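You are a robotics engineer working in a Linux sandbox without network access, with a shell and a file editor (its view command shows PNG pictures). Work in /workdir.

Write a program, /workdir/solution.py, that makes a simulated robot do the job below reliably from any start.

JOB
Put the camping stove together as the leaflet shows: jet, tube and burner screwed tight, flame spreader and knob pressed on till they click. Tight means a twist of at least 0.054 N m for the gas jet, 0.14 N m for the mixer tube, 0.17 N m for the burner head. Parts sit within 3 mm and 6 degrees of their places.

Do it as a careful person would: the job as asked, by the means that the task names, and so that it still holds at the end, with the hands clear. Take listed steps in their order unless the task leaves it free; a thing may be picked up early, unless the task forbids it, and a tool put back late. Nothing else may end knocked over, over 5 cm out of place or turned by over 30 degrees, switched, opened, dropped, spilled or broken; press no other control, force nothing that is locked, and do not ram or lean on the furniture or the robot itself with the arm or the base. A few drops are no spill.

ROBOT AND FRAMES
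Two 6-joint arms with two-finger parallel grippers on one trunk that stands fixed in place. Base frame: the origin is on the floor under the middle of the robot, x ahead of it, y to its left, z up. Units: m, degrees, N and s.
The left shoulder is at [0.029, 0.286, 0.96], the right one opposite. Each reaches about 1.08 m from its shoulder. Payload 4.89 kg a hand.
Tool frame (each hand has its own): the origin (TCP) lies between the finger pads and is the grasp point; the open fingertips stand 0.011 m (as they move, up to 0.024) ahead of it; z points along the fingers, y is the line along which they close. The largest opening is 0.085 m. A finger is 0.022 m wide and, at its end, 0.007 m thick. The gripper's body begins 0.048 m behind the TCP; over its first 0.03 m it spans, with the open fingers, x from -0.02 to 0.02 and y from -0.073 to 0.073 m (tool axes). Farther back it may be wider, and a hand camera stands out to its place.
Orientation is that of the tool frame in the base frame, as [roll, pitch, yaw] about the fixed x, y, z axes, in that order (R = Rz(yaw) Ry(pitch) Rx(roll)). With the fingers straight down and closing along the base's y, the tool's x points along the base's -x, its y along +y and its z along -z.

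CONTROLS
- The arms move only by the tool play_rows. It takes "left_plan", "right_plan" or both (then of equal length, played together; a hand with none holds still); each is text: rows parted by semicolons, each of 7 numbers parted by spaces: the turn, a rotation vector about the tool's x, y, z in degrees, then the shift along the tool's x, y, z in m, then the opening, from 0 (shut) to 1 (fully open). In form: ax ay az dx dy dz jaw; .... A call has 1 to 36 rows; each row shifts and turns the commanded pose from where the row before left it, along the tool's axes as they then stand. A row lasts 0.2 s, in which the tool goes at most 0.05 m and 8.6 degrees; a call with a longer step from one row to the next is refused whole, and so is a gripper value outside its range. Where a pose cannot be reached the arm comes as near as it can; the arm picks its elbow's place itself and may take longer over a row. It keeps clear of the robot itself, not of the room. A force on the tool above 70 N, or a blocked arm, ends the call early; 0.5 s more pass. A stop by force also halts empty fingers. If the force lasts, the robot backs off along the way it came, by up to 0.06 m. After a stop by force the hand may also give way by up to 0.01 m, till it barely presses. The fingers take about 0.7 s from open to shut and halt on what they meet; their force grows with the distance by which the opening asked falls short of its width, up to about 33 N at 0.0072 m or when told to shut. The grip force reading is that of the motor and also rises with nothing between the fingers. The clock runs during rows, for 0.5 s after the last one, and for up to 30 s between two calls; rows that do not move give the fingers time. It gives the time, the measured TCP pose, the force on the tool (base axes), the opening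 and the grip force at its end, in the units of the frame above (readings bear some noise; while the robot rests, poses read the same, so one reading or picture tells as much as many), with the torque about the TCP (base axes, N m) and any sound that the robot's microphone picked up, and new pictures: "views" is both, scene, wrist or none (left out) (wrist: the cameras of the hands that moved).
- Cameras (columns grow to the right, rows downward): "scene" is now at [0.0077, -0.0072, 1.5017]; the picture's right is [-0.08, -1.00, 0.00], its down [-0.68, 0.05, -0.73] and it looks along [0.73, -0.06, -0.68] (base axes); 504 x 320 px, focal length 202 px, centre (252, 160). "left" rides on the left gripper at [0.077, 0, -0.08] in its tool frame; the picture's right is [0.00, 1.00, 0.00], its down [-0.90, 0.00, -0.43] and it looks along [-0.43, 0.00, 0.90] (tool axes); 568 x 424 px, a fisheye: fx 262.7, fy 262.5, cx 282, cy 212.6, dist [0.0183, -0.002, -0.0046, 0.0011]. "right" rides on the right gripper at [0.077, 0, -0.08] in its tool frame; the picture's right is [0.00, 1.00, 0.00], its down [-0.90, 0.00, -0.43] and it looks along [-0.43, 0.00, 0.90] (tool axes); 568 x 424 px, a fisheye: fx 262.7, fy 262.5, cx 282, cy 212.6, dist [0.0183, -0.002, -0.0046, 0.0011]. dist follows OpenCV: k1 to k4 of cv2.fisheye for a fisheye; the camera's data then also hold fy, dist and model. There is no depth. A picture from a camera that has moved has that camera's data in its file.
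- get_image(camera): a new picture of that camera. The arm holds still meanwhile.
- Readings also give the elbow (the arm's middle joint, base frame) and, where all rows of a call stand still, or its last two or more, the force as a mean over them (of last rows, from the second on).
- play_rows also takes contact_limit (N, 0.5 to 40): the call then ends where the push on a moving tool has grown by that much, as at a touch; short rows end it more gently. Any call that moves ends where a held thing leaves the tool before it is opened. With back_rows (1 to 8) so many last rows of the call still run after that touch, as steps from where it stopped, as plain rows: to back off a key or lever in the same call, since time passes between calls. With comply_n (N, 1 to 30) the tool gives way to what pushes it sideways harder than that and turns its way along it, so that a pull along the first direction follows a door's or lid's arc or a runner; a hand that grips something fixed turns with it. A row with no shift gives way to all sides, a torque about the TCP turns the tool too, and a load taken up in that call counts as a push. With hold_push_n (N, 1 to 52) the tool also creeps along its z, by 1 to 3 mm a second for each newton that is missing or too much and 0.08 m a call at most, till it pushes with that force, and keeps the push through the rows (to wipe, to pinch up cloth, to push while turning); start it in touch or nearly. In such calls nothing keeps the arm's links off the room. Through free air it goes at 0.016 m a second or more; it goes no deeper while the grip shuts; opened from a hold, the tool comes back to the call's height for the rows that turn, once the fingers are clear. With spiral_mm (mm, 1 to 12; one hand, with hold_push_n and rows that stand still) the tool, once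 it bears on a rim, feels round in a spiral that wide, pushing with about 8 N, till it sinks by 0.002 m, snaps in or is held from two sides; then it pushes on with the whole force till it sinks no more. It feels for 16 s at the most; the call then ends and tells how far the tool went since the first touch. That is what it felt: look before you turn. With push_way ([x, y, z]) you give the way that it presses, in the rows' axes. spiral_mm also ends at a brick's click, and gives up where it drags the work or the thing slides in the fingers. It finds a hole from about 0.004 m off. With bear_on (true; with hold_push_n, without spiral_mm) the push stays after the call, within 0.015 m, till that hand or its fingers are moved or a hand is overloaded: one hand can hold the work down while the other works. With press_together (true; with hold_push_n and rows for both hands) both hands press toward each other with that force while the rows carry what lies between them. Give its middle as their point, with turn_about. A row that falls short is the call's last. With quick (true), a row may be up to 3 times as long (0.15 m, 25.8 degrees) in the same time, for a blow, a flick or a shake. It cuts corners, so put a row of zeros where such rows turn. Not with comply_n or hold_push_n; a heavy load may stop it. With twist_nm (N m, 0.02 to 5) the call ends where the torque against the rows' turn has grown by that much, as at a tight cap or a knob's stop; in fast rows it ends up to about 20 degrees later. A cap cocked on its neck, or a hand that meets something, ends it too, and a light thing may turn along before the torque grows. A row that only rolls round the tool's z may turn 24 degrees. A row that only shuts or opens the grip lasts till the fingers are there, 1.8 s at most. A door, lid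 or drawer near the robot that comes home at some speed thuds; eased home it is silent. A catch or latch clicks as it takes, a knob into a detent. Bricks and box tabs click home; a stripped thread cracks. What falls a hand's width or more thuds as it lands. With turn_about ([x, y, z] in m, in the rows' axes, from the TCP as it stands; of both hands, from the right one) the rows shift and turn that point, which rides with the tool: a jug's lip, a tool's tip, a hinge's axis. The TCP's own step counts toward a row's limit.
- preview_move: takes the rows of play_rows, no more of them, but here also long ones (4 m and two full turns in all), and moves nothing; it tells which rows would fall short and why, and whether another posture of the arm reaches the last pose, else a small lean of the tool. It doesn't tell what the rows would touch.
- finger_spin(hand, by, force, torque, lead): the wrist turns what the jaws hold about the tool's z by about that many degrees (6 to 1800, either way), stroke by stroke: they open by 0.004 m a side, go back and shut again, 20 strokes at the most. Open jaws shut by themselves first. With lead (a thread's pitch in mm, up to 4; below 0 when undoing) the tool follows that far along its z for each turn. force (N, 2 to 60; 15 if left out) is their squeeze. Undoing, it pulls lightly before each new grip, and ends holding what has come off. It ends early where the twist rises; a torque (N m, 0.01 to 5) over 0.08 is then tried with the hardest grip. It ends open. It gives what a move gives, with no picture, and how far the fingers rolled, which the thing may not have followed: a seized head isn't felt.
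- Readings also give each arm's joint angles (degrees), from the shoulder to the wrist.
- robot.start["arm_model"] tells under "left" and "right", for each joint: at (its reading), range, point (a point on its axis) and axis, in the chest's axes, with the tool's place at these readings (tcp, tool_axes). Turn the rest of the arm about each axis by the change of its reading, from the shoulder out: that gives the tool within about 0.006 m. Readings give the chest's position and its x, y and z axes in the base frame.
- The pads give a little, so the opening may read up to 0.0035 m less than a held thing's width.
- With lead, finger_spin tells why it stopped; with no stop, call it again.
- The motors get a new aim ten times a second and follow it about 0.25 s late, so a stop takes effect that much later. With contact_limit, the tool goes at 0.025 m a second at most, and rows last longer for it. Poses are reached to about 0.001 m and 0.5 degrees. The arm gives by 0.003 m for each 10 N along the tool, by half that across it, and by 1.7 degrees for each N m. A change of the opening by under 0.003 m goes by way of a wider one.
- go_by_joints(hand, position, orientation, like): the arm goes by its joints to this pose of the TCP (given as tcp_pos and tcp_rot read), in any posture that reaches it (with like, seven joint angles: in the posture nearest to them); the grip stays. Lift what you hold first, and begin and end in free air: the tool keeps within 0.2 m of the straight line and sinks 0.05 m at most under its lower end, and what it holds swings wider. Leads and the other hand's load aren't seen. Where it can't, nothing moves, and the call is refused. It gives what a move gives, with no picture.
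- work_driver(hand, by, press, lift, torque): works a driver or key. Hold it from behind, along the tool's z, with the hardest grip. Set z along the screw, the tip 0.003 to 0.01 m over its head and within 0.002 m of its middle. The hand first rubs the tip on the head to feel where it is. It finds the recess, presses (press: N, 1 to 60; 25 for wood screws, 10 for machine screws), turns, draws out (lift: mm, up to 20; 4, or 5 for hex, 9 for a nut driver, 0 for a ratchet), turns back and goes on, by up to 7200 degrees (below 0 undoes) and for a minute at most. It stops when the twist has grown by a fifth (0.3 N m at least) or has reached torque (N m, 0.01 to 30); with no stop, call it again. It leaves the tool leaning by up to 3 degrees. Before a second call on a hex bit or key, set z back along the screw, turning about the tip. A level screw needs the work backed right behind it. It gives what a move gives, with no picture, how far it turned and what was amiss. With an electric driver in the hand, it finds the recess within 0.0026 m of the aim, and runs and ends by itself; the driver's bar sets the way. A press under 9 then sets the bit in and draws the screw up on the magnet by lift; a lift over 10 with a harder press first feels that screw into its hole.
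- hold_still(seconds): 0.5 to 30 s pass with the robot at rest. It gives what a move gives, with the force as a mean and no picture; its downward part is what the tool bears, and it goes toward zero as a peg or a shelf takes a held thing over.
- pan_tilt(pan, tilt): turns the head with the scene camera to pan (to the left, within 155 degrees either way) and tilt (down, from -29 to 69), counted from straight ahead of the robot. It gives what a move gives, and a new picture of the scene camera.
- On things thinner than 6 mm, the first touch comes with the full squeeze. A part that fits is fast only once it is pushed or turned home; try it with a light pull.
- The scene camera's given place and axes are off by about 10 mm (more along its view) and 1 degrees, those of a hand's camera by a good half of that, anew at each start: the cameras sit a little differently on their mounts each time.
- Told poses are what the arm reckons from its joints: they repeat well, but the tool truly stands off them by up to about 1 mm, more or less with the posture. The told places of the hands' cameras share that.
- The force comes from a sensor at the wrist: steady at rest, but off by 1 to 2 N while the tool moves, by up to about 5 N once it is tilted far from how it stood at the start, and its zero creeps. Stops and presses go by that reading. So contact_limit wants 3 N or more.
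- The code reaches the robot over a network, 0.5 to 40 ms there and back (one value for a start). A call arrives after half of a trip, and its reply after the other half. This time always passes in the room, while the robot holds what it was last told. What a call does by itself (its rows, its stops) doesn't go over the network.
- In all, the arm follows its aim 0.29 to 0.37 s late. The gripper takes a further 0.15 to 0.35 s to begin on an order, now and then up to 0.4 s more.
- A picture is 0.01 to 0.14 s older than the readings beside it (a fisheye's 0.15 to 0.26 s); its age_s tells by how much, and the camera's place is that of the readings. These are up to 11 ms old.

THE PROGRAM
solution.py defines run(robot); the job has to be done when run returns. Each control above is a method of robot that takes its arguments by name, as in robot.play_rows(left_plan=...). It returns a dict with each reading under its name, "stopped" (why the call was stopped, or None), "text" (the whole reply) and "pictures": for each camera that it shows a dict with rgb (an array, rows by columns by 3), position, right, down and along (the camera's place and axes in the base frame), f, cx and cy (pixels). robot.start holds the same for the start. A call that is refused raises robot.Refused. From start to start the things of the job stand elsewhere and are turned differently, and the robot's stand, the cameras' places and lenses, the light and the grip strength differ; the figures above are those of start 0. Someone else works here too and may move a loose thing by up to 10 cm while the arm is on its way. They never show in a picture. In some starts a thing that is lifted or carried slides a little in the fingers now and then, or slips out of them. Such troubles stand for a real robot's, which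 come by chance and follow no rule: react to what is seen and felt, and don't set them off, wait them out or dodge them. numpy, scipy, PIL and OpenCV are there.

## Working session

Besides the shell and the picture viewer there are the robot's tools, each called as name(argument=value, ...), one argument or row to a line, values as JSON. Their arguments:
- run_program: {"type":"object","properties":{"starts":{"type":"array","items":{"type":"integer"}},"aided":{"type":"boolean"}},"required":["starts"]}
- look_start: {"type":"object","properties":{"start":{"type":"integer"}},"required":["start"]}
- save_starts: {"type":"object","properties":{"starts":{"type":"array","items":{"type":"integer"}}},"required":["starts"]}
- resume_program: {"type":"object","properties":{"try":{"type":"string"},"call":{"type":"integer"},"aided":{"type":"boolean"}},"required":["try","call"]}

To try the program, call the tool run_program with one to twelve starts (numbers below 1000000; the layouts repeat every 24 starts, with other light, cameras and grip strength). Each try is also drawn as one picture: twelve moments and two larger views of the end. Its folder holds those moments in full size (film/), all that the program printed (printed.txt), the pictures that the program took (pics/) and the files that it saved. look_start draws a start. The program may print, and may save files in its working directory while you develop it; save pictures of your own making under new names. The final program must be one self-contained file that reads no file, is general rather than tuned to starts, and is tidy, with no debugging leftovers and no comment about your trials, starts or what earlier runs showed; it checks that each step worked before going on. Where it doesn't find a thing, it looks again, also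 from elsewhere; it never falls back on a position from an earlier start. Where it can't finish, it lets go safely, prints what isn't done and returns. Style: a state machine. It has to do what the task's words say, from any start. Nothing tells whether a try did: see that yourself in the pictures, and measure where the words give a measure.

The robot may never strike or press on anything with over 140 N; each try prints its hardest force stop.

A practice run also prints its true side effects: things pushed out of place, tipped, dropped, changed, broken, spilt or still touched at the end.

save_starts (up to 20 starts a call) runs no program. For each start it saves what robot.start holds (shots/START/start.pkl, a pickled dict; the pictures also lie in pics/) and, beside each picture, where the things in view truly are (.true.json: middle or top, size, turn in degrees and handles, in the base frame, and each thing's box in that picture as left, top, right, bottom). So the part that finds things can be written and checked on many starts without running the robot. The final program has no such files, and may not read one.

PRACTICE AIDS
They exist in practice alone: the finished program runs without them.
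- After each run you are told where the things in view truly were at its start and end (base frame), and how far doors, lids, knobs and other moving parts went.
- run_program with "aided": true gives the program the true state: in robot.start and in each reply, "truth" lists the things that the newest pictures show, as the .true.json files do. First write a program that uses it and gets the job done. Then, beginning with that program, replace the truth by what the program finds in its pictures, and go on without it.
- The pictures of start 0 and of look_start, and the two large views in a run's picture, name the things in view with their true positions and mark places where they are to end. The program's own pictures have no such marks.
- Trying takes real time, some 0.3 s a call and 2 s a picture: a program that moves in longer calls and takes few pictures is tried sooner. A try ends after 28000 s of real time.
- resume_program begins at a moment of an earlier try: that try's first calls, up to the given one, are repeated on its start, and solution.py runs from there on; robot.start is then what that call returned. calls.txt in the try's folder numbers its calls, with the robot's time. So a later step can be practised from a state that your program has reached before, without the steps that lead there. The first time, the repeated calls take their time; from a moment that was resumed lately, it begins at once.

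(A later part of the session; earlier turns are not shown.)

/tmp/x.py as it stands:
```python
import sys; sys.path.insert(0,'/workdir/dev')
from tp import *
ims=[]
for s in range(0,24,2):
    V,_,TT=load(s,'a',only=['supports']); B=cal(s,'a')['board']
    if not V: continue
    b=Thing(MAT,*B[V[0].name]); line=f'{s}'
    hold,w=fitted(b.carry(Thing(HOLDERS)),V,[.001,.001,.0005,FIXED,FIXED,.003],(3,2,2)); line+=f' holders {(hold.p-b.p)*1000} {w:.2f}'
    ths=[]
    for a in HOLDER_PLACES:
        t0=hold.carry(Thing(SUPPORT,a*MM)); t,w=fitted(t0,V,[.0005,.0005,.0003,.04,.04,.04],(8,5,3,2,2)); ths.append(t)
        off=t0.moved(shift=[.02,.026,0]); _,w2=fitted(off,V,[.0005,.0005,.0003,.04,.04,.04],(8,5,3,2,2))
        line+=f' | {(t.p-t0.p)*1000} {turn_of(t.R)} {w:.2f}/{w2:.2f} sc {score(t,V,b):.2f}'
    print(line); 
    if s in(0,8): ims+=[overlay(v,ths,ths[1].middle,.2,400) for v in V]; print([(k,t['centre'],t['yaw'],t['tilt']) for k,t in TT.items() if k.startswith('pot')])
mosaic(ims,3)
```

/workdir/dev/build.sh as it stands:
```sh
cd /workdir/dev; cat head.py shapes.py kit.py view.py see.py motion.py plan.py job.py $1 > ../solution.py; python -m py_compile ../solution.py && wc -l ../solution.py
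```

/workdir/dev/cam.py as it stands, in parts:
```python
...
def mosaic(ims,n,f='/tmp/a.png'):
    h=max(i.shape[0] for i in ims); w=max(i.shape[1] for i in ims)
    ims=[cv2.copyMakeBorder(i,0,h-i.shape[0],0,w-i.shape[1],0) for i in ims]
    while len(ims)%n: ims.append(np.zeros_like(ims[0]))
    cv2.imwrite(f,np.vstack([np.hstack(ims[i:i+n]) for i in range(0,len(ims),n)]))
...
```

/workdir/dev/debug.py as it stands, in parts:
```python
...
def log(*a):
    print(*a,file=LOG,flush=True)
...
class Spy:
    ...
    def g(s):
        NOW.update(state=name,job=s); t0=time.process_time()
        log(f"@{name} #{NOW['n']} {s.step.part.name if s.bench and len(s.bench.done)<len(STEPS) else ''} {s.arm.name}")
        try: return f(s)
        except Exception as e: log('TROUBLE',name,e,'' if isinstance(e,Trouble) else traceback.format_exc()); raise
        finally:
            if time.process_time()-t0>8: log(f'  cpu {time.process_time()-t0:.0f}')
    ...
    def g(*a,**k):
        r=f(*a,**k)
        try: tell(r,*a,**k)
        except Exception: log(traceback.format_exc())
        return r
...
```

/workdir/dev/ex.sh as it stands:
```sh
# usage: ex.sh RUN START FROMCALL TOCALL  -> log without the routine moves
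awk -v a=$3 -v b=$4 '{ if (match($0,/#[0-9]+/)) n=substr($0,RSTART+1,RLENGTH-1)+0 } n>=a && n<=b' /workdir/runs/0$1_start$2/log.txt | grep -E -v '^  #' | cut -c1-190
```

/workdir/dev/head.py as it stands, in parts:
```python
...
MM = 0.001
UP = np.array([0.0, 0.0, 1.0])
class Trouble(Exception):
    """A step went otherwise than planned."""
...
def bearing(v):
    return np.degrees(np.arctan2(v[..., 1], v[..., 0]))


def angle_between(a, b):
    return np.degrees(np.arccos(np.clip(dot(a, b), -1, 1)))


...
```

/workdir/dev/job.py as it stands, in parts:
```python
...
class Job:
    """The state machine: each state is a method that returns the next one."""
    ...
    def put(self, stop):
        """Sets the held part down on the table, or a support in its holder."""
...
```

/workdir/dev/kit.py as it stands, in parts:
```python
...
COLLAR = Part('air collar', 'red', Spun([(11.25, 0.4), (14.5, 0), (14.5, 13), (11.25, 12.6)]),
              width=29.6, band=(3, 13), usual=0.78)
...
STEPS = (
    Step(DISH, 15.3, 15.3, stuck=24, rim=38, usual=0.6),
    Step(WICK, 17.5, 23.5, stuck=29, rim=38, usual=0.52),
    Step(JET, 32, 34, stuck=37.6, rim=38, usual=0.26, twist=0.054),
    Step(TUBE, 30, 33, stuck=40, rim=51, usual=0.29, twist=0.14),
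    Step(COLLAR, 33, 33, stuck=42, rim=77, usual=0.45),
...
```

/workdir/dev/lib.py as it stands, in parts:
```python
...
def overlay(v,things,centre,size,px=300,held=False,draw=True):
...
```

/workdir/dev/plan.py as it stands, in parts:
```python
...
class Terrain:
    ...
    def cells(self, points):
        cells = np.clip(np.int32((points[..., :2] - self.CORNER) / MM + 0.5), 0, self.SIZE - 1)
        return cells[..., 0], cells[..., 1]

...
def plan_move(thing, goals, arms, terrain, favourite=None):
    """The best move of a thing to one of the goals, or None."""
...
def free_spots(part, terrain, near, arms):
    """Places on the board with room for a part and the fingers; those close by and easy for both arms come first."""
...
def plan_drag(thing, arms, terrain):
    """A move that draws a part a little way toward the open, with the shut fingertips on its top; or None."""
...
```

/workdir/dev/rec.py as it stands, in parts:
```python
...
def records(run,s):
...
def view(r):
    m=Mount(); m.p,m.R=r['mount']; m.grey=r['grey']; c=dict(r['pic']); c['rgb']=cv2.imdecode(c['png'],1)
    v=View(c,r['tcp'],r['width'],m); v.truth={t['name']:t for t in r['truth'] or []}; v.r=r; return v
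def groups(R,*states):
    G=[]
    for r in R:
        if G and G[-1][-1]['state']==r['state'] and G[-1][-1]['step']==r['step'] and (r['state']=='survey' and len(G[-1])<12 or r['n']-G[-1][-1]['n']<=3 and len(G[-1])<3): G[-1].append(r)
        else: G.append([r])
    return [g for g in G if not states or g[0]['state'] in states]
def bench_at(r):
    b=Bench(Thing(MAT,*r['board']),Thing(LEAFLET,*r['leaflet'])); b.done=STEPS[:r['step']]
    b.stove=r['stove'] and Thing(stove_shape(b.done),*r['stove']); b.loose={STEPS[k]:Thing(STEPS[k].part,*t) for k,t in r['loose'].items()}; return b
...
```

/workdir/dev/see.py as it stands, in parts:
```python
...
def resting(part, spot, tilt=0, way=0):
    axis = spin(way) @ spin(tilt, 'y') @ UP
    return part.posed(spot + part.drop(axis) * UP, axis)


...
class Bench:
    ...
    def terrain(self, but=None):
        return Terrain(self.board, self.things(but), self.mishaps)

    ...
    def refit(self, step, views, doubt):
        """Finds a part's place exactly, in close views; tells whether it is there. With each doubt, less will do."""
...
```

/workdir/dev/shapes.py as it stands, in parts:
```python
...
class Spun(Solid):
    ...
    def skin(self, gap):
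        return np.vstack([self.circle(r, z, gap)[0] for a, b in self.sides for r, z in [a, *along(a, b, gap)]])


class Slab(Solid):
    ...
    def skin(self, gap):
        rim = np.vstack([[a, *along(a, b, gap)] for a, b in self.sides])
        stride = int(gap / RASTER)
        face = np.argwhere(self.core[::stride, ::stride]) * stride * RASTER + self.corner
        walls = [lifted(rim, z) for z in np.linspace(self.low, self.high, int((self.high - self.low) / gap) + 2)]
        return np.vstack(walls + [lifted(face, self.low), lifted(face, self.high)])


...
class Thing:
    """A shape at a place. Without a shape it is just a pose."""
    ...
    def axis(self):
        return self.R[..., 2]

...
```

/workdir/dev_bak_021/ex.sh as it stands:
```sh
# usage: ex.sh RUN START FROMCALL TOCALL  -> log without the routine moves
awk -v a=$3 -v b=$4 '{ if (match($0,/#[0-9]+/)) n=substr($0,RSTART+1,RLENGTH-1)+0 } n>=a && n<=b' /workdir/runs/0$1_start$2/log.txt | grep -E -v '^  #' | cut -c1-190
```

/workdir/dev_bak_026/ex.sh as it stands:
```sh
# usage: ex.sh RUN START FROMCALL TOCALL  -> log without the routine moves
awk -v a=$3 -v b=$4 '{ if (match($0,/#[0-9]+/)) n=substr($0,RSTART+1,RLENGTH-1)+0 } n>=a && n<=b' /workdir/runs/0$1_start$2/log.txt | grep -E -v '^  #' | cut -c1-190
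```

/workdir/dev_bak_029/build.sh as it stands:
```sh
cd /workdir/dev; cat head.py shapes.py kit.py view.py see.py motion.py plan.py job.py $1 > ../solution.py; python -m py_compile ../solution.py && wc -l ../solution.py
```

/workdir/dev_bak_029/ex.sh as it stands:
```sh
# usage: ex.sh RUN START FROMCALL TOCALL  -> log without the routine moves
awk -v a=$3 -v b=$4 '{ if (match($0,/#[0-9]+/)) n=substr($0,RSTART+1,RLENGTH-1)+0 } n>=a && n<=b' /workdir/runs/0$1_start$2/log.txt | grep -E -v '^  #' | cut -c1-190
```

```bash
cd /workdir/dev; cat /tmp/p0.txt | tail -1; cat > e13.py <<'EOF'

def run(robot):
    """forces the last-resort moves"""
    spy=Spy(robot); j=Job(spy); done=set(); plain=Job.plan
    def plan(s,arms,roughly=False):
        b=s.bench; st=s.step
        if len(b.done)>=9: s.setbacks=99; raise Trouble('enough')
        if not roughly and st.part.round:
            t=b.loose[st]; T=b.terrain(st); lying=30<angle_between(t.axis,UP)<170
            odd=lying or t.axis[2]<0 or st.part in (COLLAR,) 
            if odd and (st,'d') not in done and (m:=plan_drag(t,arms,T)):
                log('  FORCED drag',(m.put.thing.p-t.p)*1000,m.arm.name,m.cost)
                if m.arm is s.arm: done.add((st,'d'))
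                return m
            if lying and (st,'e') not in done:
                sh=st.part.endwise; stands=[resting(sh,spot,sh.lying,w) for spot in free_spots(st.part,T,t.p,arms) for w in range(0,360,60)]
                if abs(angle_between(t.axis,UP)-sh.lying)<15 and (m:=plan_move(Thing(sh,t.p,t.R),stands,arms,T,s.arm)):
                    log('  FORCED ends',m.put.thing.middle*1000,m.arm.name,m.cost)
                    if m.arm is s.arm: done.add((st,'e'))
                    return m
        return plain(s,arms,roughly)
    Job.plan=plan
    t0=time.time()
    try: j.run()
    except Exception: log(traceback.format_exc()); raise
    finally: log('END',NOW['n'],'calls',round(time.time()-t0),'s real',round(time.process_time()),'cpu',resource.getrusage(0).ru_maxrss//1024,'MB')
EOF
cat debug.py e13.py > x.py; sh build.sh x.py
```

```text
26 (26, 52) air collar tilt 90 [209 212   2] x 1089 [(2.8, 'D', 90), (0.9, 'e', 90), 5.3] 124s
2234 ../solution.py
```

run_program(
  starts=[7,8,14,18,21,22],
  aided=true,
)

```text
start 7: the program ran to its end; ended at 1553 s after 683 calls; force stops 0; side effects: none; picture: runs/030_start7/film.png
truly, at the start (base frame, m): pot support middle [0.882, -0.161, 0.805], turned 180.0 degrees; pot support middle [0.882, -0.213, 0.805], turned 180.0 degrees; pot support middle [0.882, -0.265, 0.805], turned 180.0 degrees; priming dish middle [0.821, 0.287, 0.744], turned -158.0 degrees; wick ring middle [0.93, 0.068, 0.756], turned -135.0 degrees; air collar middle [0.672, 0.096, 0.747], turned -101.0 degrees; wind guard middle [0.892, 0.173, 0.76], turned -52.0 degrees; gas jet middle [0.799, 0.244, 0.746], turned 50.0 degrees; mixer tube middle [0.862, 0.089, 0.774], turned 135.0 degrees; burner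 head middle [0.755, 0.089, 0.766], turned -41.0 degrees; flame spreader middle [0.7, -0.041, 0.762], turned 55.0 degrees; valve knob middle [0.854, -0.357, 0.749], turned -8.0 degrees; stove base middle [0.824, -0.05, 0.77], turned -90.0 degrees
truly, at the end (base frame, m): pot support middle [0.882, -0.162, 0.805], turned 180.0 degrees; pot support middle [0.882, -0.214, 0.805], turned 180.0 degrees; pot support middle [0.882, -0.266, 0.805], turned 180.0 degrees; priming dish middle [0.828, -0.051, 0.771], turned -179.0 degrees; wick ring middle [0.827, -0.051, 0.774], turned -128.0 degrees; air collar middle [0.828, -0.051, 0.791], turned -94.0 degrees; wind guard middle [0.828, -0.05, 0.822], turned -77.0 degrees; mixer tube middle [0.828, -0.051, 0.804], turned 130.0 degrees; burner head middle [0.828, -0.051, 0.83], turned -88.0 degrees; flame spreader middle [0.828, -0.051, 0.847], turned 56.0 degrees; valve knob middle [0.75, -0.047, 0.783], turned 12.0 degrees; door middle [0.2, -0.722, 0.999], turned to 0.0 degrees (shut 0.0, open 100.0)
truly, parts that move: door turns from 0 (shut) to 100 (open) degrees: 0 at the start, 0 to 0 on the way, 0 at the end
inspect: the wick ring is no longer where it was
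choose: enough
Not done: pot support, pot support, pot support

start 8: the program ran to its end; ended at 1686 s after 756 calls; force stops 0; side effects: none; picture: runs/030_start8/film.png
truly, at the start (base frame, m): pot support middle [0.932, -0.211, 0.805], turned 180.0 degrees; pot support middle [0.932, -0.263, 0.805], turned 180.0 degrees; pot support middle [0.932, -0.315, 0.805], turned 180.0 degrees; priming dish middle [0.817, 0.233, 0.744], turned -107.0 degrees; wick ring middle [0.717, -0.081, 0.745], turned 123.0 degrees; air collar middle [0.962, 0.199, 0.747], turned 165.0 degrees; wind guard middle [0.809, 0.027, 0.76], turned -3.0 degrees; gas jet middle [0.863, 0.053, 0.76], turned -115.0 degrees; mixer tube middle [0.703, 0.089, 0.763], turned 175.0 degrees; burner head middle [0.914, -0.406, 0.755], turned 18.0 degrees; flame spreader middle [0.821, -0.397, 0.751], turned 111.0 degrees; valve knob middle [0.863, -0.261, 0.76], turned 58.0 degrees
truly, at the end (base frame, m): pot support middle [0.932, -0.212, 0.805], turned 180.0 degrees; pot support middle [0.932, -0.264, 0.805], turned 180.0 degrees; pot support middle [0.932, -0.316, 0.805], turned 180.0 degrees; priming dish middle [0.881, -0.099, 0.771], turned -168.0 degrees; wick ring middle [0.88, -0.099, 0.774], turned 113.0 degrees; air collar middle [0.88, -0.098, 0.791], turned 126.0 degrees; wind guard middle [0.88, -0.099, 0.822], turned -22.0 degrees; burner head middle [0.88, -0.099, 0.83], turned -95.0 degrees; valve knob middle [0.802, -0.096, 0.783], turned -71.0 degrees; door middle [0.25, -0.772, 0.999], turned to 0.0 degrees (shut 0.0, open 100.0)
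truly, parts that move: door turns from 0 (shut) to 100 (open) degrees: 0 at the start, 0 to 0 on the way, 0 at the end
pick: left arm: stopped in row 5 (left hand): the held thing left the tool; the commanded pose is now the measured one
inspect: the burner head is no longer where it was
choose: enough
Not done: pot support, pot support, pot support

start 14: the program ran to its end; ended at 1528 s after 663 calls; force stops 0; side effects: none; picture: runs/030_start14/film.png
truly, at the start (base frame, m): pot support middle [0.832, -0.111, 0.805], turned 180.0 degrees; pot support middle [0.832, -0.163, 0.805], turned 180.0 degrees; pot support middle [0.832, -0.215, 0.805], turned 180.0 degrees; priming dish middle [0.616, 0.007, 0.744], turned 97.0 degrees; wick ring middle [0.79, 0.304, 0.745], turned -179.0 degrees; air collar middle [0.639, 0.069, 0.755], turned 121.0 degrees; wind guard middle [0.658, 0.293, 0.749], turned 146.0 degrees; gas jet middle [0.717, 0.295, 0.746], turned 22.0 degrees; mixer tube middle [0.873, 0.112, 0.774], turned 117.0 degrees; burner head middle [0.913, -0.265, 0.757], turned 159.0 degrees; flame spreader middle [0.666, -0.223, 0.762], turned -114.0 degrees; stove base middle [0.774, 0.0, 0.77], turned -90.0 degrees; stove kit board middle [0.775, 0.0, 0.754], turned -90.0 degrees
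truly, at the end (base frame, m): pot support middle [0.832, -0.112, 0.805], turned 180.0 degrees; pot support middle [0.832, -0.164, 0.805], turned 180.0 degrees; pot support middle [0.832, -0.216, 0.805], turned 180.0 degrees; priming dish middle [0.78, 0.001, 0.771], turned 102.0 degrees; wick ring middle [0.78, 0.002, 0.774], turned 165.0 degrees; air collar middle [0.781, 0.001, 0.791], turned 149.0 degrees; wind guard middle [0.78, 0.001, 0.822], turned 155.0 degrees; gas jet middle [0.78, 0.001, 0.792], turned -41.0 degrees; mixer tube middle [0.78, 0.001, 0.804], turned 107.0 degrees; burner head middle [0.78, 0.001, 0.83], turned 136.0 degrees; flame spreader middle [0.78, 0.001, 0.847], turned -101.0 degrees; valve knob middle [0.702, 0.002, 0.783], turned 107.0 degrees; door middle [0.15, -0.672, 0.999], turned to 0.0 degrees (shut 0.0, open 100.0)
truly, parts that move: door turns from 0 (shut) to 100 (open) degrees: 0 at the start, 0 to 0 on the way, 0 at the end
choose: enough
Not done: pot support, pot support, pot support

start 18: the program ran to its end; ended at 1581 s after 708 calls; force stops 0; side effects: st collar on the floor; picture: runs/030_start18/film.png
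truly, at the start (base frame, m): pot support middle [0.932, -0.111, 0.805], turned 180.0 degrees; pot support middle [0.932, -0.163, 0.805], turned 180.0 degrees; pot support middle [0.932, -0.215, 0.805], turned 180.0 degrees; priming dish middle [0.978, 0.207, 0.755], turned 171.0 degrees; wick ring middle [0.761, 0.147, 0.756], turned -24.0 degrees; air collar middle [0.916, 0.301, 0.747], turned 81.0 degrees; wind guard middle [0.79, 0.249, 0.76], turned 19.0 degrees; gas jet middle [0.869, 0.248, 0.76], turned 123.0 degrees; mixer tube middle [0.703, 0.163, 0.763], turned 50.0 degrees; burner head middle [0.724, -0.175, 0.757], turned -93.0 degrees; flame spreader middle [0.842, -0.213, 0.762], turned 123.0 degrees; valve knob middle [0.965, -0.285, 0.749], turned 151.0 degrees
truly, at the end (base frame, m): pot support middle [0.932, -0.112, 0.805], turned 180.0 degrees; pot support middle [0.932, -0.164, 0.805], turned 180.0 degrees; priming dish middle [0.88, 0.001, 0.771], turned 152.0 degrees; wick ring middle [0.881, 0.001, 0.774], turned -36.0 degrees; air collar middle [0.333, 0.141, 0.021], turned -3.0 degrees; wind guard middle [0.79, 0.249, 0.76], turned 19.0 degrees; mixer tube middle [0.88, 0.001, 0.804], turned 51.0 degrees; burner head middle [0.724, -0.175, 0.757], turned -93.0 degrees; valve knob middle [0.965, -0.285, 0.749], turned 151.0 degrees; door middle [0.25, -0.672, 0.999], turned to 0.0 degrees (shut 0.0, open 100.0)
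truly, parts that move: door turns from 0 (shut) to 100 (open) degrees: 0 at the start, 0 to 0 on the way, 0 at the end
inspect: the priming dish is no longer where it was
pick: left arm: stopped in row 5 (left hand): the held thing left the tool; the commanded pose is now the measured one
recover: the air collar is not in the hand
choose: the air collar is not to be seen
choose: the air collar is not to be seen
choose: the air collar is not to be seen
choose: the air collar is not to be seen
choose: the air collar is not to be seen
Not done: air collar, wind guard, burner head, flame spreader, valve knob, pot support, pot support, pot support

start 21: the program ran to its end; ended at 2611 s after 917 calls; force stops 0; side effects: none; picture: runs/030_start21/film.png
truly, at the start (base frame, m): pot support middle [0.832, -0.161, 0.805], turned 180.0 degrees; pot support middle [0.832, -0.213, 0.805], turned 180.0 degrees; pot support middle [0.832, -0.265, 0.805], turned 180.0 degrees; priming dish middle [0.651, 0.268, 0.744], turned 127.0 degrees; wick ring middle [0.741, 0.227, 0.745], turned -132.0 degrees; air collar middle [0.861, 0.125, 0.758], turned -78.0 degrees; wind guard middle [0.616, 0.136, 0.749], turned 11.0 degrees; gas jet middle [0.635, 0.054, 0.746], turned -108.0 degrees; mixer tube middle [0.805, 0.23, 0.763], turned -77.0 degrees; burner head middle [0.686, -0.274, 0.766], turned 63.0 degrees; flame spreader middle [0.61, -0.234, 0.751], turned -2.0 degrees; valve knob middle [0.617, -0.126, 0.749], turned 18.0 degrees; stove base middle [0.774, -0.05, 0.77], turned -90.0 degrees; stove kit board middle [0.775, -0.05, 0.754], turned -90.0 degrees
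truly, at the end (base frame, m): pot support middle [0.832, -0.161, 0.805], turned -180.0 degrees; pot support middle [0.832, -0.213, 0.805], turned -180.0 degrees; priming dish middle [0.779, -0.05, 0.771], turned 114.0 degrees; wick ring middle [0.78, -0.05, 0.774], turned -96.0 degrees; air collar middle [0.861, 0.125, 0.758], turned -78.0 degrees; wind guard middle [0.616, 0.136, 0.749], turned 11.0 degrees; gas jet middle [0.635, 0.053, 0.746], turned -127.0 degrees; mixer tube middle [0.805, 0.23, 0.763], turned -77.0 degrees; burner head middle [0.686, -0.274, 0.766], turned 63.0 degrees; flame spreader middle [0.61, -0.234, 0.751], turned -2.0 degrees; valve knob middle [0.617, -0.126, 0.749], turned 18.0 degrees
inspect: no headway with the gas jet
inspect: no headway with the gas jet
inspect: no headway with the gas jet
inspect: no headway with the gas jet
inspect: no headway with the gas jet
inspect: no headway with the gas jet
inspect: no headway with the gas jet
Not done: gas jet, mixer tube, air collar, wind guard, burner head, flame spreader, valve knob, pot support, pot support, pot support

start 22: the program ran to its end; ended at 1597 s after 731 calls; force stops 0; side effects: none; picture: runs/030_start22/film.png
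truly, at the start (base frame, m): pot support middle [0.882, -0.161, 0.805], turned 180.0 degrees; pot support middle [0.882, -0.213, 0.805], turned 180.0 degrees; pot support middle [0.882, -0.265, 0.805], turned 180.0 degrees; priming dish middle [0.683, 0.178, 0.751], turned 84.0 degrees; wick ring middle [0.804, 0.129, 0.756], turned -37.0 degrees; air collar middle [0.868, 0.241, 0.747], turned -117.0 degrees; wind guard middle [0.907, 0.104, 0.76], turned -90.0 degrees; gas jet middle [0.861, 0.181, 0.76], turned -170.0 degrees; mixer tube middle [0.949, -0.084, 0.774], turned 1.0 degrees; burner head middle [0.817, -0.213, 0.766], turned -65.0 degrees; flame spreader middle [0.644, 0.05, 0.751], turned 136.0 degrees; valve knob middle [0.936, -0.298, 0.76], turned -122.0 degrees; stove base middle [0.824, -0.05, 0.77], turned -90.0 degrees; stove kit board middle [0.825, -0.05, 0.754], turned -90.0 degrees
truly, at the end (base frame, m): pot support middle [0.882, -0.162, 0.805], turned 180.0 degrees; pot support middle [0.882, -0.214, 0.805], turned 180.0 degrees; pot support middle [0.882, -0.266, 0.805], turned 180.0 degrees; priming dish middle [0.829, -0.051, 0.771], turned 71.0 degrees; wick ring middle [0.829, -0.051, 0.774], turned -46.0 degrees; air collar middle [0.829, -0.051, 0.791], turned 83.0 degrees; wind guard middle [0.829, -0.051, 0.822], turned -109.0 degrees; mixer tube middle [0.829, -0.051, 0.804], turned 7.0 degrees; burner head middle [0.829, -0.051, 0.83], turned -85.0 degrees; flame spreader middle [0.829, -0.051, 0.847], turned 136.0 degrees; valve knob middle [0.751, -0.054, 0.783], turned -86.0 degrees; door middle [0.2, -0.722, 0.999], turned to 0.0 degrees (shut 0.0, open 100.0)
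truly, parts that move: door turns from 0 (shut) to 100 (open) degrees: 0 at the start, 0 to 0 on the way, 0 at the end
inspect: the wick ring is no longer where it was
choose: enough
Not done: pot support, pot support, pot support
```

```bash
cd /workdir/dev; n=$(grep -n "FORCED" ../runs/030_start18/log.txt | head -1 | cut -d: -f1); sed -n "$((n-4)),\$p" ../runs/030_start18/log.txt | awk '/^@survey/{s=1} /^@(choose|recover|pick|drag)/{s=0} /^@inspect/{s=1} !(s && /^  #/)' | cut -c1-210 | head -62
```

```text
  #421 L 844.9 n4  p=0.9147,0.3006,0.8161 r=179.9,-0.2,61.1 F=-0.6,0.0,0.4 Tz=-0.04 w=0.0852  
  #423 L 847.5 n9  p=0.9146,0.3006,0.8163 r=179.7,0.2,-179.1 F=-0.7,0.2,0.4 Tz=-0.06 w=0.0852  
  #425 L 850.1 n9  p=0.9146,0.3011,0.8165 r=179.9,0.2,-59.0 F=-0.8,0.0,0.4 Tz=-0.06 w=0.0852  
  refit True [916.11 300.58 745.97] tilt 0 score 0.98 sh 0.46 ([0.916, 0.301, 0.747], 0)
  FORCED drag [22.  0.  0.] left 0.07916644813162206
@drag #426 air collar left
  #427 L 859.3 n19  p=0.9261,0.2994,0.8118 r=-180.0,0.1,-179.8 F=-0.8,0.1,-0.3 Tz=-0.05 w=0.0  
  #428 L 861.9 n9 cont=4 p=0.9261,0.2993,0.7776 r=-180.0,0.1,-179.8 F=-0.9,0.8,1.2 Tz=-0.02 w=0.0 stopped in row 9 (left hand): TOUCH 
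  #429 L 864.2 n8 hold=3 p=0.948,0.2997,0.7722 r=-180.0,0.1,-179.8 F=-1.0,0.2,0.1 Tz=-0.05 w=0.0  
  #430 L 865.8 n4  p=0.9479,0.2998,0.8069 r=-180.0,0.1,-179.8 F=-0.4,0.7,0.1 Tz=-0.08 w=0.0  
@survey #430 air collar left
  stove [879.6    0.25 750.12] yaw -1.4 share 0.33 ([0.874, 0.001, 0.77], -91.0)
  found [874.77  -0.38 750.22] uard[790 248 758]t0 knob[ 964 -285  747]t0 llar[936 302 753]t90 head[ 723 -175  755]t65 ader[ 841 -213  761]t0
  stove [879.75   0.38 750.4 ] yaw -1.2 share 0.32 ([0.874, 0.001, 0.77], -91.0)
  seated False [[0.937, 0.303, 0.755], 90, [0.737, 0.773]]
  cpu 67
@choose #466 air collar right
  plan rough left c6.0 tilt 34/56 roll 0/-79 open 42/42 held [-12.63  -0.    24.43] to 0
  #467 R 969.3 n24  p=0.4703,-0.3895,0.999 r=180.0,0.3,165.3 F=0.3,1.1,1.5 Tz=0.0 w=0.0852  
@inspect #467 air collar left
  refit True [937.32 302.22 754.08] tilt 90 score 0.77 sh 0.40 ([0.937, 0.303, 0.755], 90)
  FORCED ends [774.76 119.61 764.72] left -0.8057456286783681
@pick #474 air collar left
  #475 L 990.5 n32  p=0.9372,0.3027,0.8099 r=-179.9,2.6,91.0 F=-0.1,0.2,0.5 Tz=-0.06 w=0.0252  
  still True 0.70 shown 1.00
  #477 L 992.0 n3  p=0.9372,0.3029,0.8024 r=-179.9,2.6,91.0 F=-1.1,-0.2,0.7 Tz=-0.04 w=0.0252  
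  #478 L 994.1 n7 cont=7 p=0.9371,0.3029,0.7749 r=-179.8,2.6,91.0 F=-0.6,0.3,0.3 Tz=-0.02 w=0.0252  
  #479 L 995.4 n1  p=0.9371,0.3029,0.7748 r=-179.8,2.6,91.0 F=-0.8,0.8,0.4 Tz=-0.02 w=0.0141  
  #480 L 997.1 n5  p=0.9373,0.303,0.81 r=-179.8,2.6,91.0 F=-1.0,0.6,0.7 Tz=-0.08 w=0.0141  
@set_down #480 air collar left
  #481 L 1001.4 n17  p=0.7759,0.1189,0.82 r=179.9,-2.6,149.9 F=-1.4,1.1,0.6 Tz=-0.03 w=0.0141  
  #482 L 1002.9 n4  p=0.7755,0.1189,0.805 r=179.9,-2.6,149.9 F=-1.5,0.6,-0.1 Tz=-0.03 w=0.0141  
  #483 L 1004.7 n5 cont=5 p=0.7756,0.1191,0.7861 r=179.9,-2.6,149.9 F=-0.8,0.2,1.1 Tz=-0.05 w=0.0141 stopped in row 5 (left hand): TOUCH 
  LOWER air collar offset 0 miss [0.   0.1  0.67] push [ 0.7 -0.4  1.2] aimed 0.0
  #484 L 1005.7 n1  p=0.7755,0.1188,0.787 r=179.9,-2.6,149.9 F=-1.3,0.3,-0.4 Tz=-0.06 w=0.0141  
  #485 L 1007.0 n1  p=0.7755,0.1188,0.7871 r=179.9,-2.6,149.9 F=-1.0,-0.1,0.2 Tz=-0.06 w=0.0252  
  #486 L 1008.5 n4  p=0.7755,0.119,0.8223 r=179.9,-2.6,149.9 F=-1.2,0.9,0.2 Tz=-0.05 w=0.0252  
@choose #486 air collar left
  plan rough None
@inspect #486 air collar left
  refit True [769.31 122.88 764.79] tilt 90 score 0.83 sh 0.37 ([0.77, 0.123, 0.766], 90)
  plan left c5.2 tilt 58/32 roll 92/2 open 42/42 held [ 4.24 -0.   27.74] to 0
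@pick #493 air collar left
  #494 L 1031.2 n35  p=0.7609,0.1063,0.8109 r=-177.8,-57.9,57.8 F=-0.6,3.3,-3.6 Tz=-0.35 w=0.0411  
  still True 0.87 shown 1.00
  #496 L 1032.7 n3  p=0.7599,0.1064,0.8043 r=-177.8,-57.9,57.8 F=-0.2,3.3,-3.6 Tz=-0.31 w=0.0411  
  #497 L 1034.0 n3  p=0.7599,0.1064,0.8043 r=-177.8,-57.9,57.8 F=0.0,3.4,-3.3 Tz=-0.3 w=0.0411  
  #498 L 1035.3 n3  p=0.7599,0.1053,0.8042 r=-177.8,-57.9,57.8 F=0.0,3.5,-3.5 Tz=-0.32 w=0.0411  
  #499 L 1036.6 n3  p=0.7599,0.1053,0.8042 r=-177.8,-57.9,57.8 F=0.0,3.5,-3.4 Tz=-0.32 w=0.0411  
  #500 L 1038.8 n7 cont=7 p=0.76,0.1058,0.7766 r=-177.8,-57.9,57.8 F=0.0,2.9,-3.1 Tz=-0.27 w=0.0411  
  #501 L 1041.0 n1  p=0.76,0.1058,0.7766 r=-177.8,-57.9,57.8 F=0.5,3.0,-3.4 Tz=-0.22 w=0.0297  
  #502 L 1043.2 n5  p=0.7606,0.1058,0.8116 r=-177.8,-57.9,57.8 F=-0.1,3.2,-4.2 Tz=-0.33 w=0.0249 stopped in row 5 (left hand): the held thing left the tool heard: thud
TROUBLE pick left arm: stopped in row 5 (left hand): the held thing left the tool; the commanded pose is now the measured one 
@recover #502 air collar left
  #503 L 1044.5 n3  p=0.7601,0.1059,0.8288 r=-177.8,-57.9,57.8 F=0.7,2.9,-4.1 Tz=-0.24 w=0.0219  
  #504 L 1046.3 n5  p=0.759,0.1057,0.8111 r=-177.8,-57.9,57.8 F=0.8,2.8,-3.6 Tz=-0.18 w=0.0219  
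TROUBLE recover the air collar is not in the hand 
@recover #504 air collar left
  #505 L 1047.2 n1  p=0.7592,0.1057,0.8121 r=-177.8,-57.9,57.8 F=0.5,2.8,-3.6 Tz=-0.21 w=0.0219  
  #506 L 1048.6 n1  p=0.7592,0.1057,0.8121 r=-177.8,-57.9,57.8 F=1.0,3.0,-3.4 Tz=-0.18 w=0.03  
  #507 L 1050.1 n4  p=0.759,0.1058,0.8475 r=-177.8,-57.9,57.8 F=-0.3,3.0,-3.9 Tz=-0.33 w=0.03  
@survey #507 air collar left
```

```bash
cd /workdir/dev; sh ex.sh 30 21 90 520 | grep -v "^  stove\|^  found" | cut -c1-160 | head -40; awk '/^@drag/{f=1} /^@survey/{f=0} f' ../runs/030_start21/log.txt | cut -c1-170 | head -12
```

```text
@check #90 wick ring left
  seated True [[0.78, -0.05, 0.774], 0, [0.769, 0.779]]
@choose #97 gas jet left
  plan rough None
@inspect #97 gas jet left
  refit True [635.44  54.21 746.27] tilt 90 score 0.97 sh 0.28 ([0.635, 0.054, 0.746], 90)
  FORCED drag [-11.    19.05   0.  ] left 0.45040403849704735
  cpu 12
@drag #104 gas jet left
@survey #108 gas jet left
  seated False [[0.635, 0.053, 0.746], 90, [0.737, 0.755]]
  cpu 117
@choose #144 gas jet right
  plan rough None
@inspect #145 gas jet left
  refit True [635.83  53.84 746.5 ] tilt 90 score 0.98 sh 0.27 ([0.635, 0.053, 0.746], 90)
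  plan left c0.5 tilt 12/12 roll -23/-22 open 1/1 held [10.97  3.63 28.71] to ('down', array([611.64,  72.69, 746.5 ]), 90)
  cpu 74
@drag #152 gas jet left
@survey #156 gas jet left
  seated False [[0.635, 0.054, 0.746], 90, [0.737, 0.755]]
  cpu 113
@choose #192 gas jet right
  plan rough None
@inspect #193 gas jet left
  refit True [635.76  54.21 746.56] tilt 90 score 0.96 sh 0.25 ([0.635, 0.054, 0.746], 90)
  plan left c0.5 tilt 12/12 roll -22/-22 open 1/1 held [10.79  4.08 28.75] to ('down', array([611.7 ,  73.39, 746.56]), 90)
  cpu 65
@drag #200 gas jet left
@survey #204 gas jet left
  seated False [[0.636, 0.054, 0.746], 90, [0.737, 0.755]]
  cpu 111
@choose #240 gas jet right
  plan rough None
@inspect #241 gas jet left
  refit True [636.07  54.12 746.3 ] tilt 90 score 0.97 sh 0.28 ([0.636, 0.054, 0.746], 90)
  plan left c0.5 tilt 12/12 roll -22/-22 open 1/1 held [10.85  3.95 28.74] to ('down', array([612. ,  73.3, 746.3]), 90)
  cpu 71
@drag #248 gas jet left
@survey #252 gas jet left
@drag #104 gas jet left
  #105 L 233.9 n17  p=0.6309,0.0538,0.8101 r=-179.9,11.9,-179.8 F=1.7,-0.3,0.2 Tz=0.02 w=0.0  
  #106 L 236.4 n9 cont=4 p=0.6311,0.0536,0.7762 r=-179.9,11.9,-179.8 F=1.5,-0.7,1.6 Tz=0.02 w=0.0 stopped in row 9 (left hand): TOUCH 
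  #107 L 238.7 n8 hold=3 p=0.6206,0.072,0.7717 r=-179.9,11.9,-179.8 F=1.6,-1.0,0.0 Tz=0.0 w=0.0  
  #108 L 240.1 n4  p=0.6206,0.0721,0.8065 r=-179.9,11.9,-179.8 F=1.1,-0.3,-0.4 Tz=0.0 w=0.0  
@drag #152 gas jet left
  #153 L 385.7 n17  p=0.6307,0.0525,0.8104 r=179.9,12.4,179.8 F=1.9,-0.1,0.6 Tz=0.02 w=0.0  
  #154 L 388.3 n9 cont=4 p=0.6305,0.0524,0.776 r=179.9,12.4,179.8 F=1.8,-0.2,1.6 Tz=0.01 w=0.0 stopped in row 9 (left hand): TOUCH 
  #155 L 390.5 n8 hold=3 p=0.6151,0.0679,0.7709 r=179.9,12.4,179.8 F=1.9,-0.3,0.5 Tz=0.01 w=0.0  
  #156 L 392.0 n4  p=0.6145,0.0683,0.8054 r=179.9,12.4,179.8 F=1.4,0.2,-0.3 Tz=0.0 w=0.0  
@drag #200 gas jet left
  #201 L 537.5 n17  p=0.6304,0.0533,0.8101 r=-179.8,11.7,179.8 F=1.2,-0.2,0.7 Tz=-0.01 w=0.0  
```

```bash
cd /workdir/dev; cat > g16.py <<'EOF'
from g8 import *
R=records(30,21); G=[g for g in groups(R,'inspect') if g[0]['step']==2]; g=G[1]; b=bench_at(g[0]); V=[view(r) for r in g]; step=STEPS[2]
b.refit(step,V,0); t=b.loose[step]; T=b.terrain(step); print(t.middle,bearing(t.axis),b.board.p,bearing(b.board.R[:,0]))
pickle.dump(({k:v for k,v in g[0].items() if k not in('pic','truth')},t.p,t.R),open('/tmp/j21.pkl','wb'))
i,k=T.cells(t.middle); H=T.bare[i-50:i+50,k-50:k+50]-b.board.p[2]+.012
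m=cv2.applyColorMap(np.uint8(np.clip(H/.04,0,1)*255),cv2.COLORMAP_VIRIDIS)
a,c=T.cells(t.skin(MM)); m[a-i+50,c-k+50]=(0,0,255)
mosaic([cv2.resize(m[::-1,::-1],None,fx=3,fy=3,interpolation=cv2.INTER_NEAREST)]+[overlay(v,[t],t.middle,.06,300) for v in V],4)
EOF
python g16.py
```

```text
[0.64 0.05 0.75] -20.901174761083556 [ 0.78 -0.05  0.75] 0.04399107964976373
```

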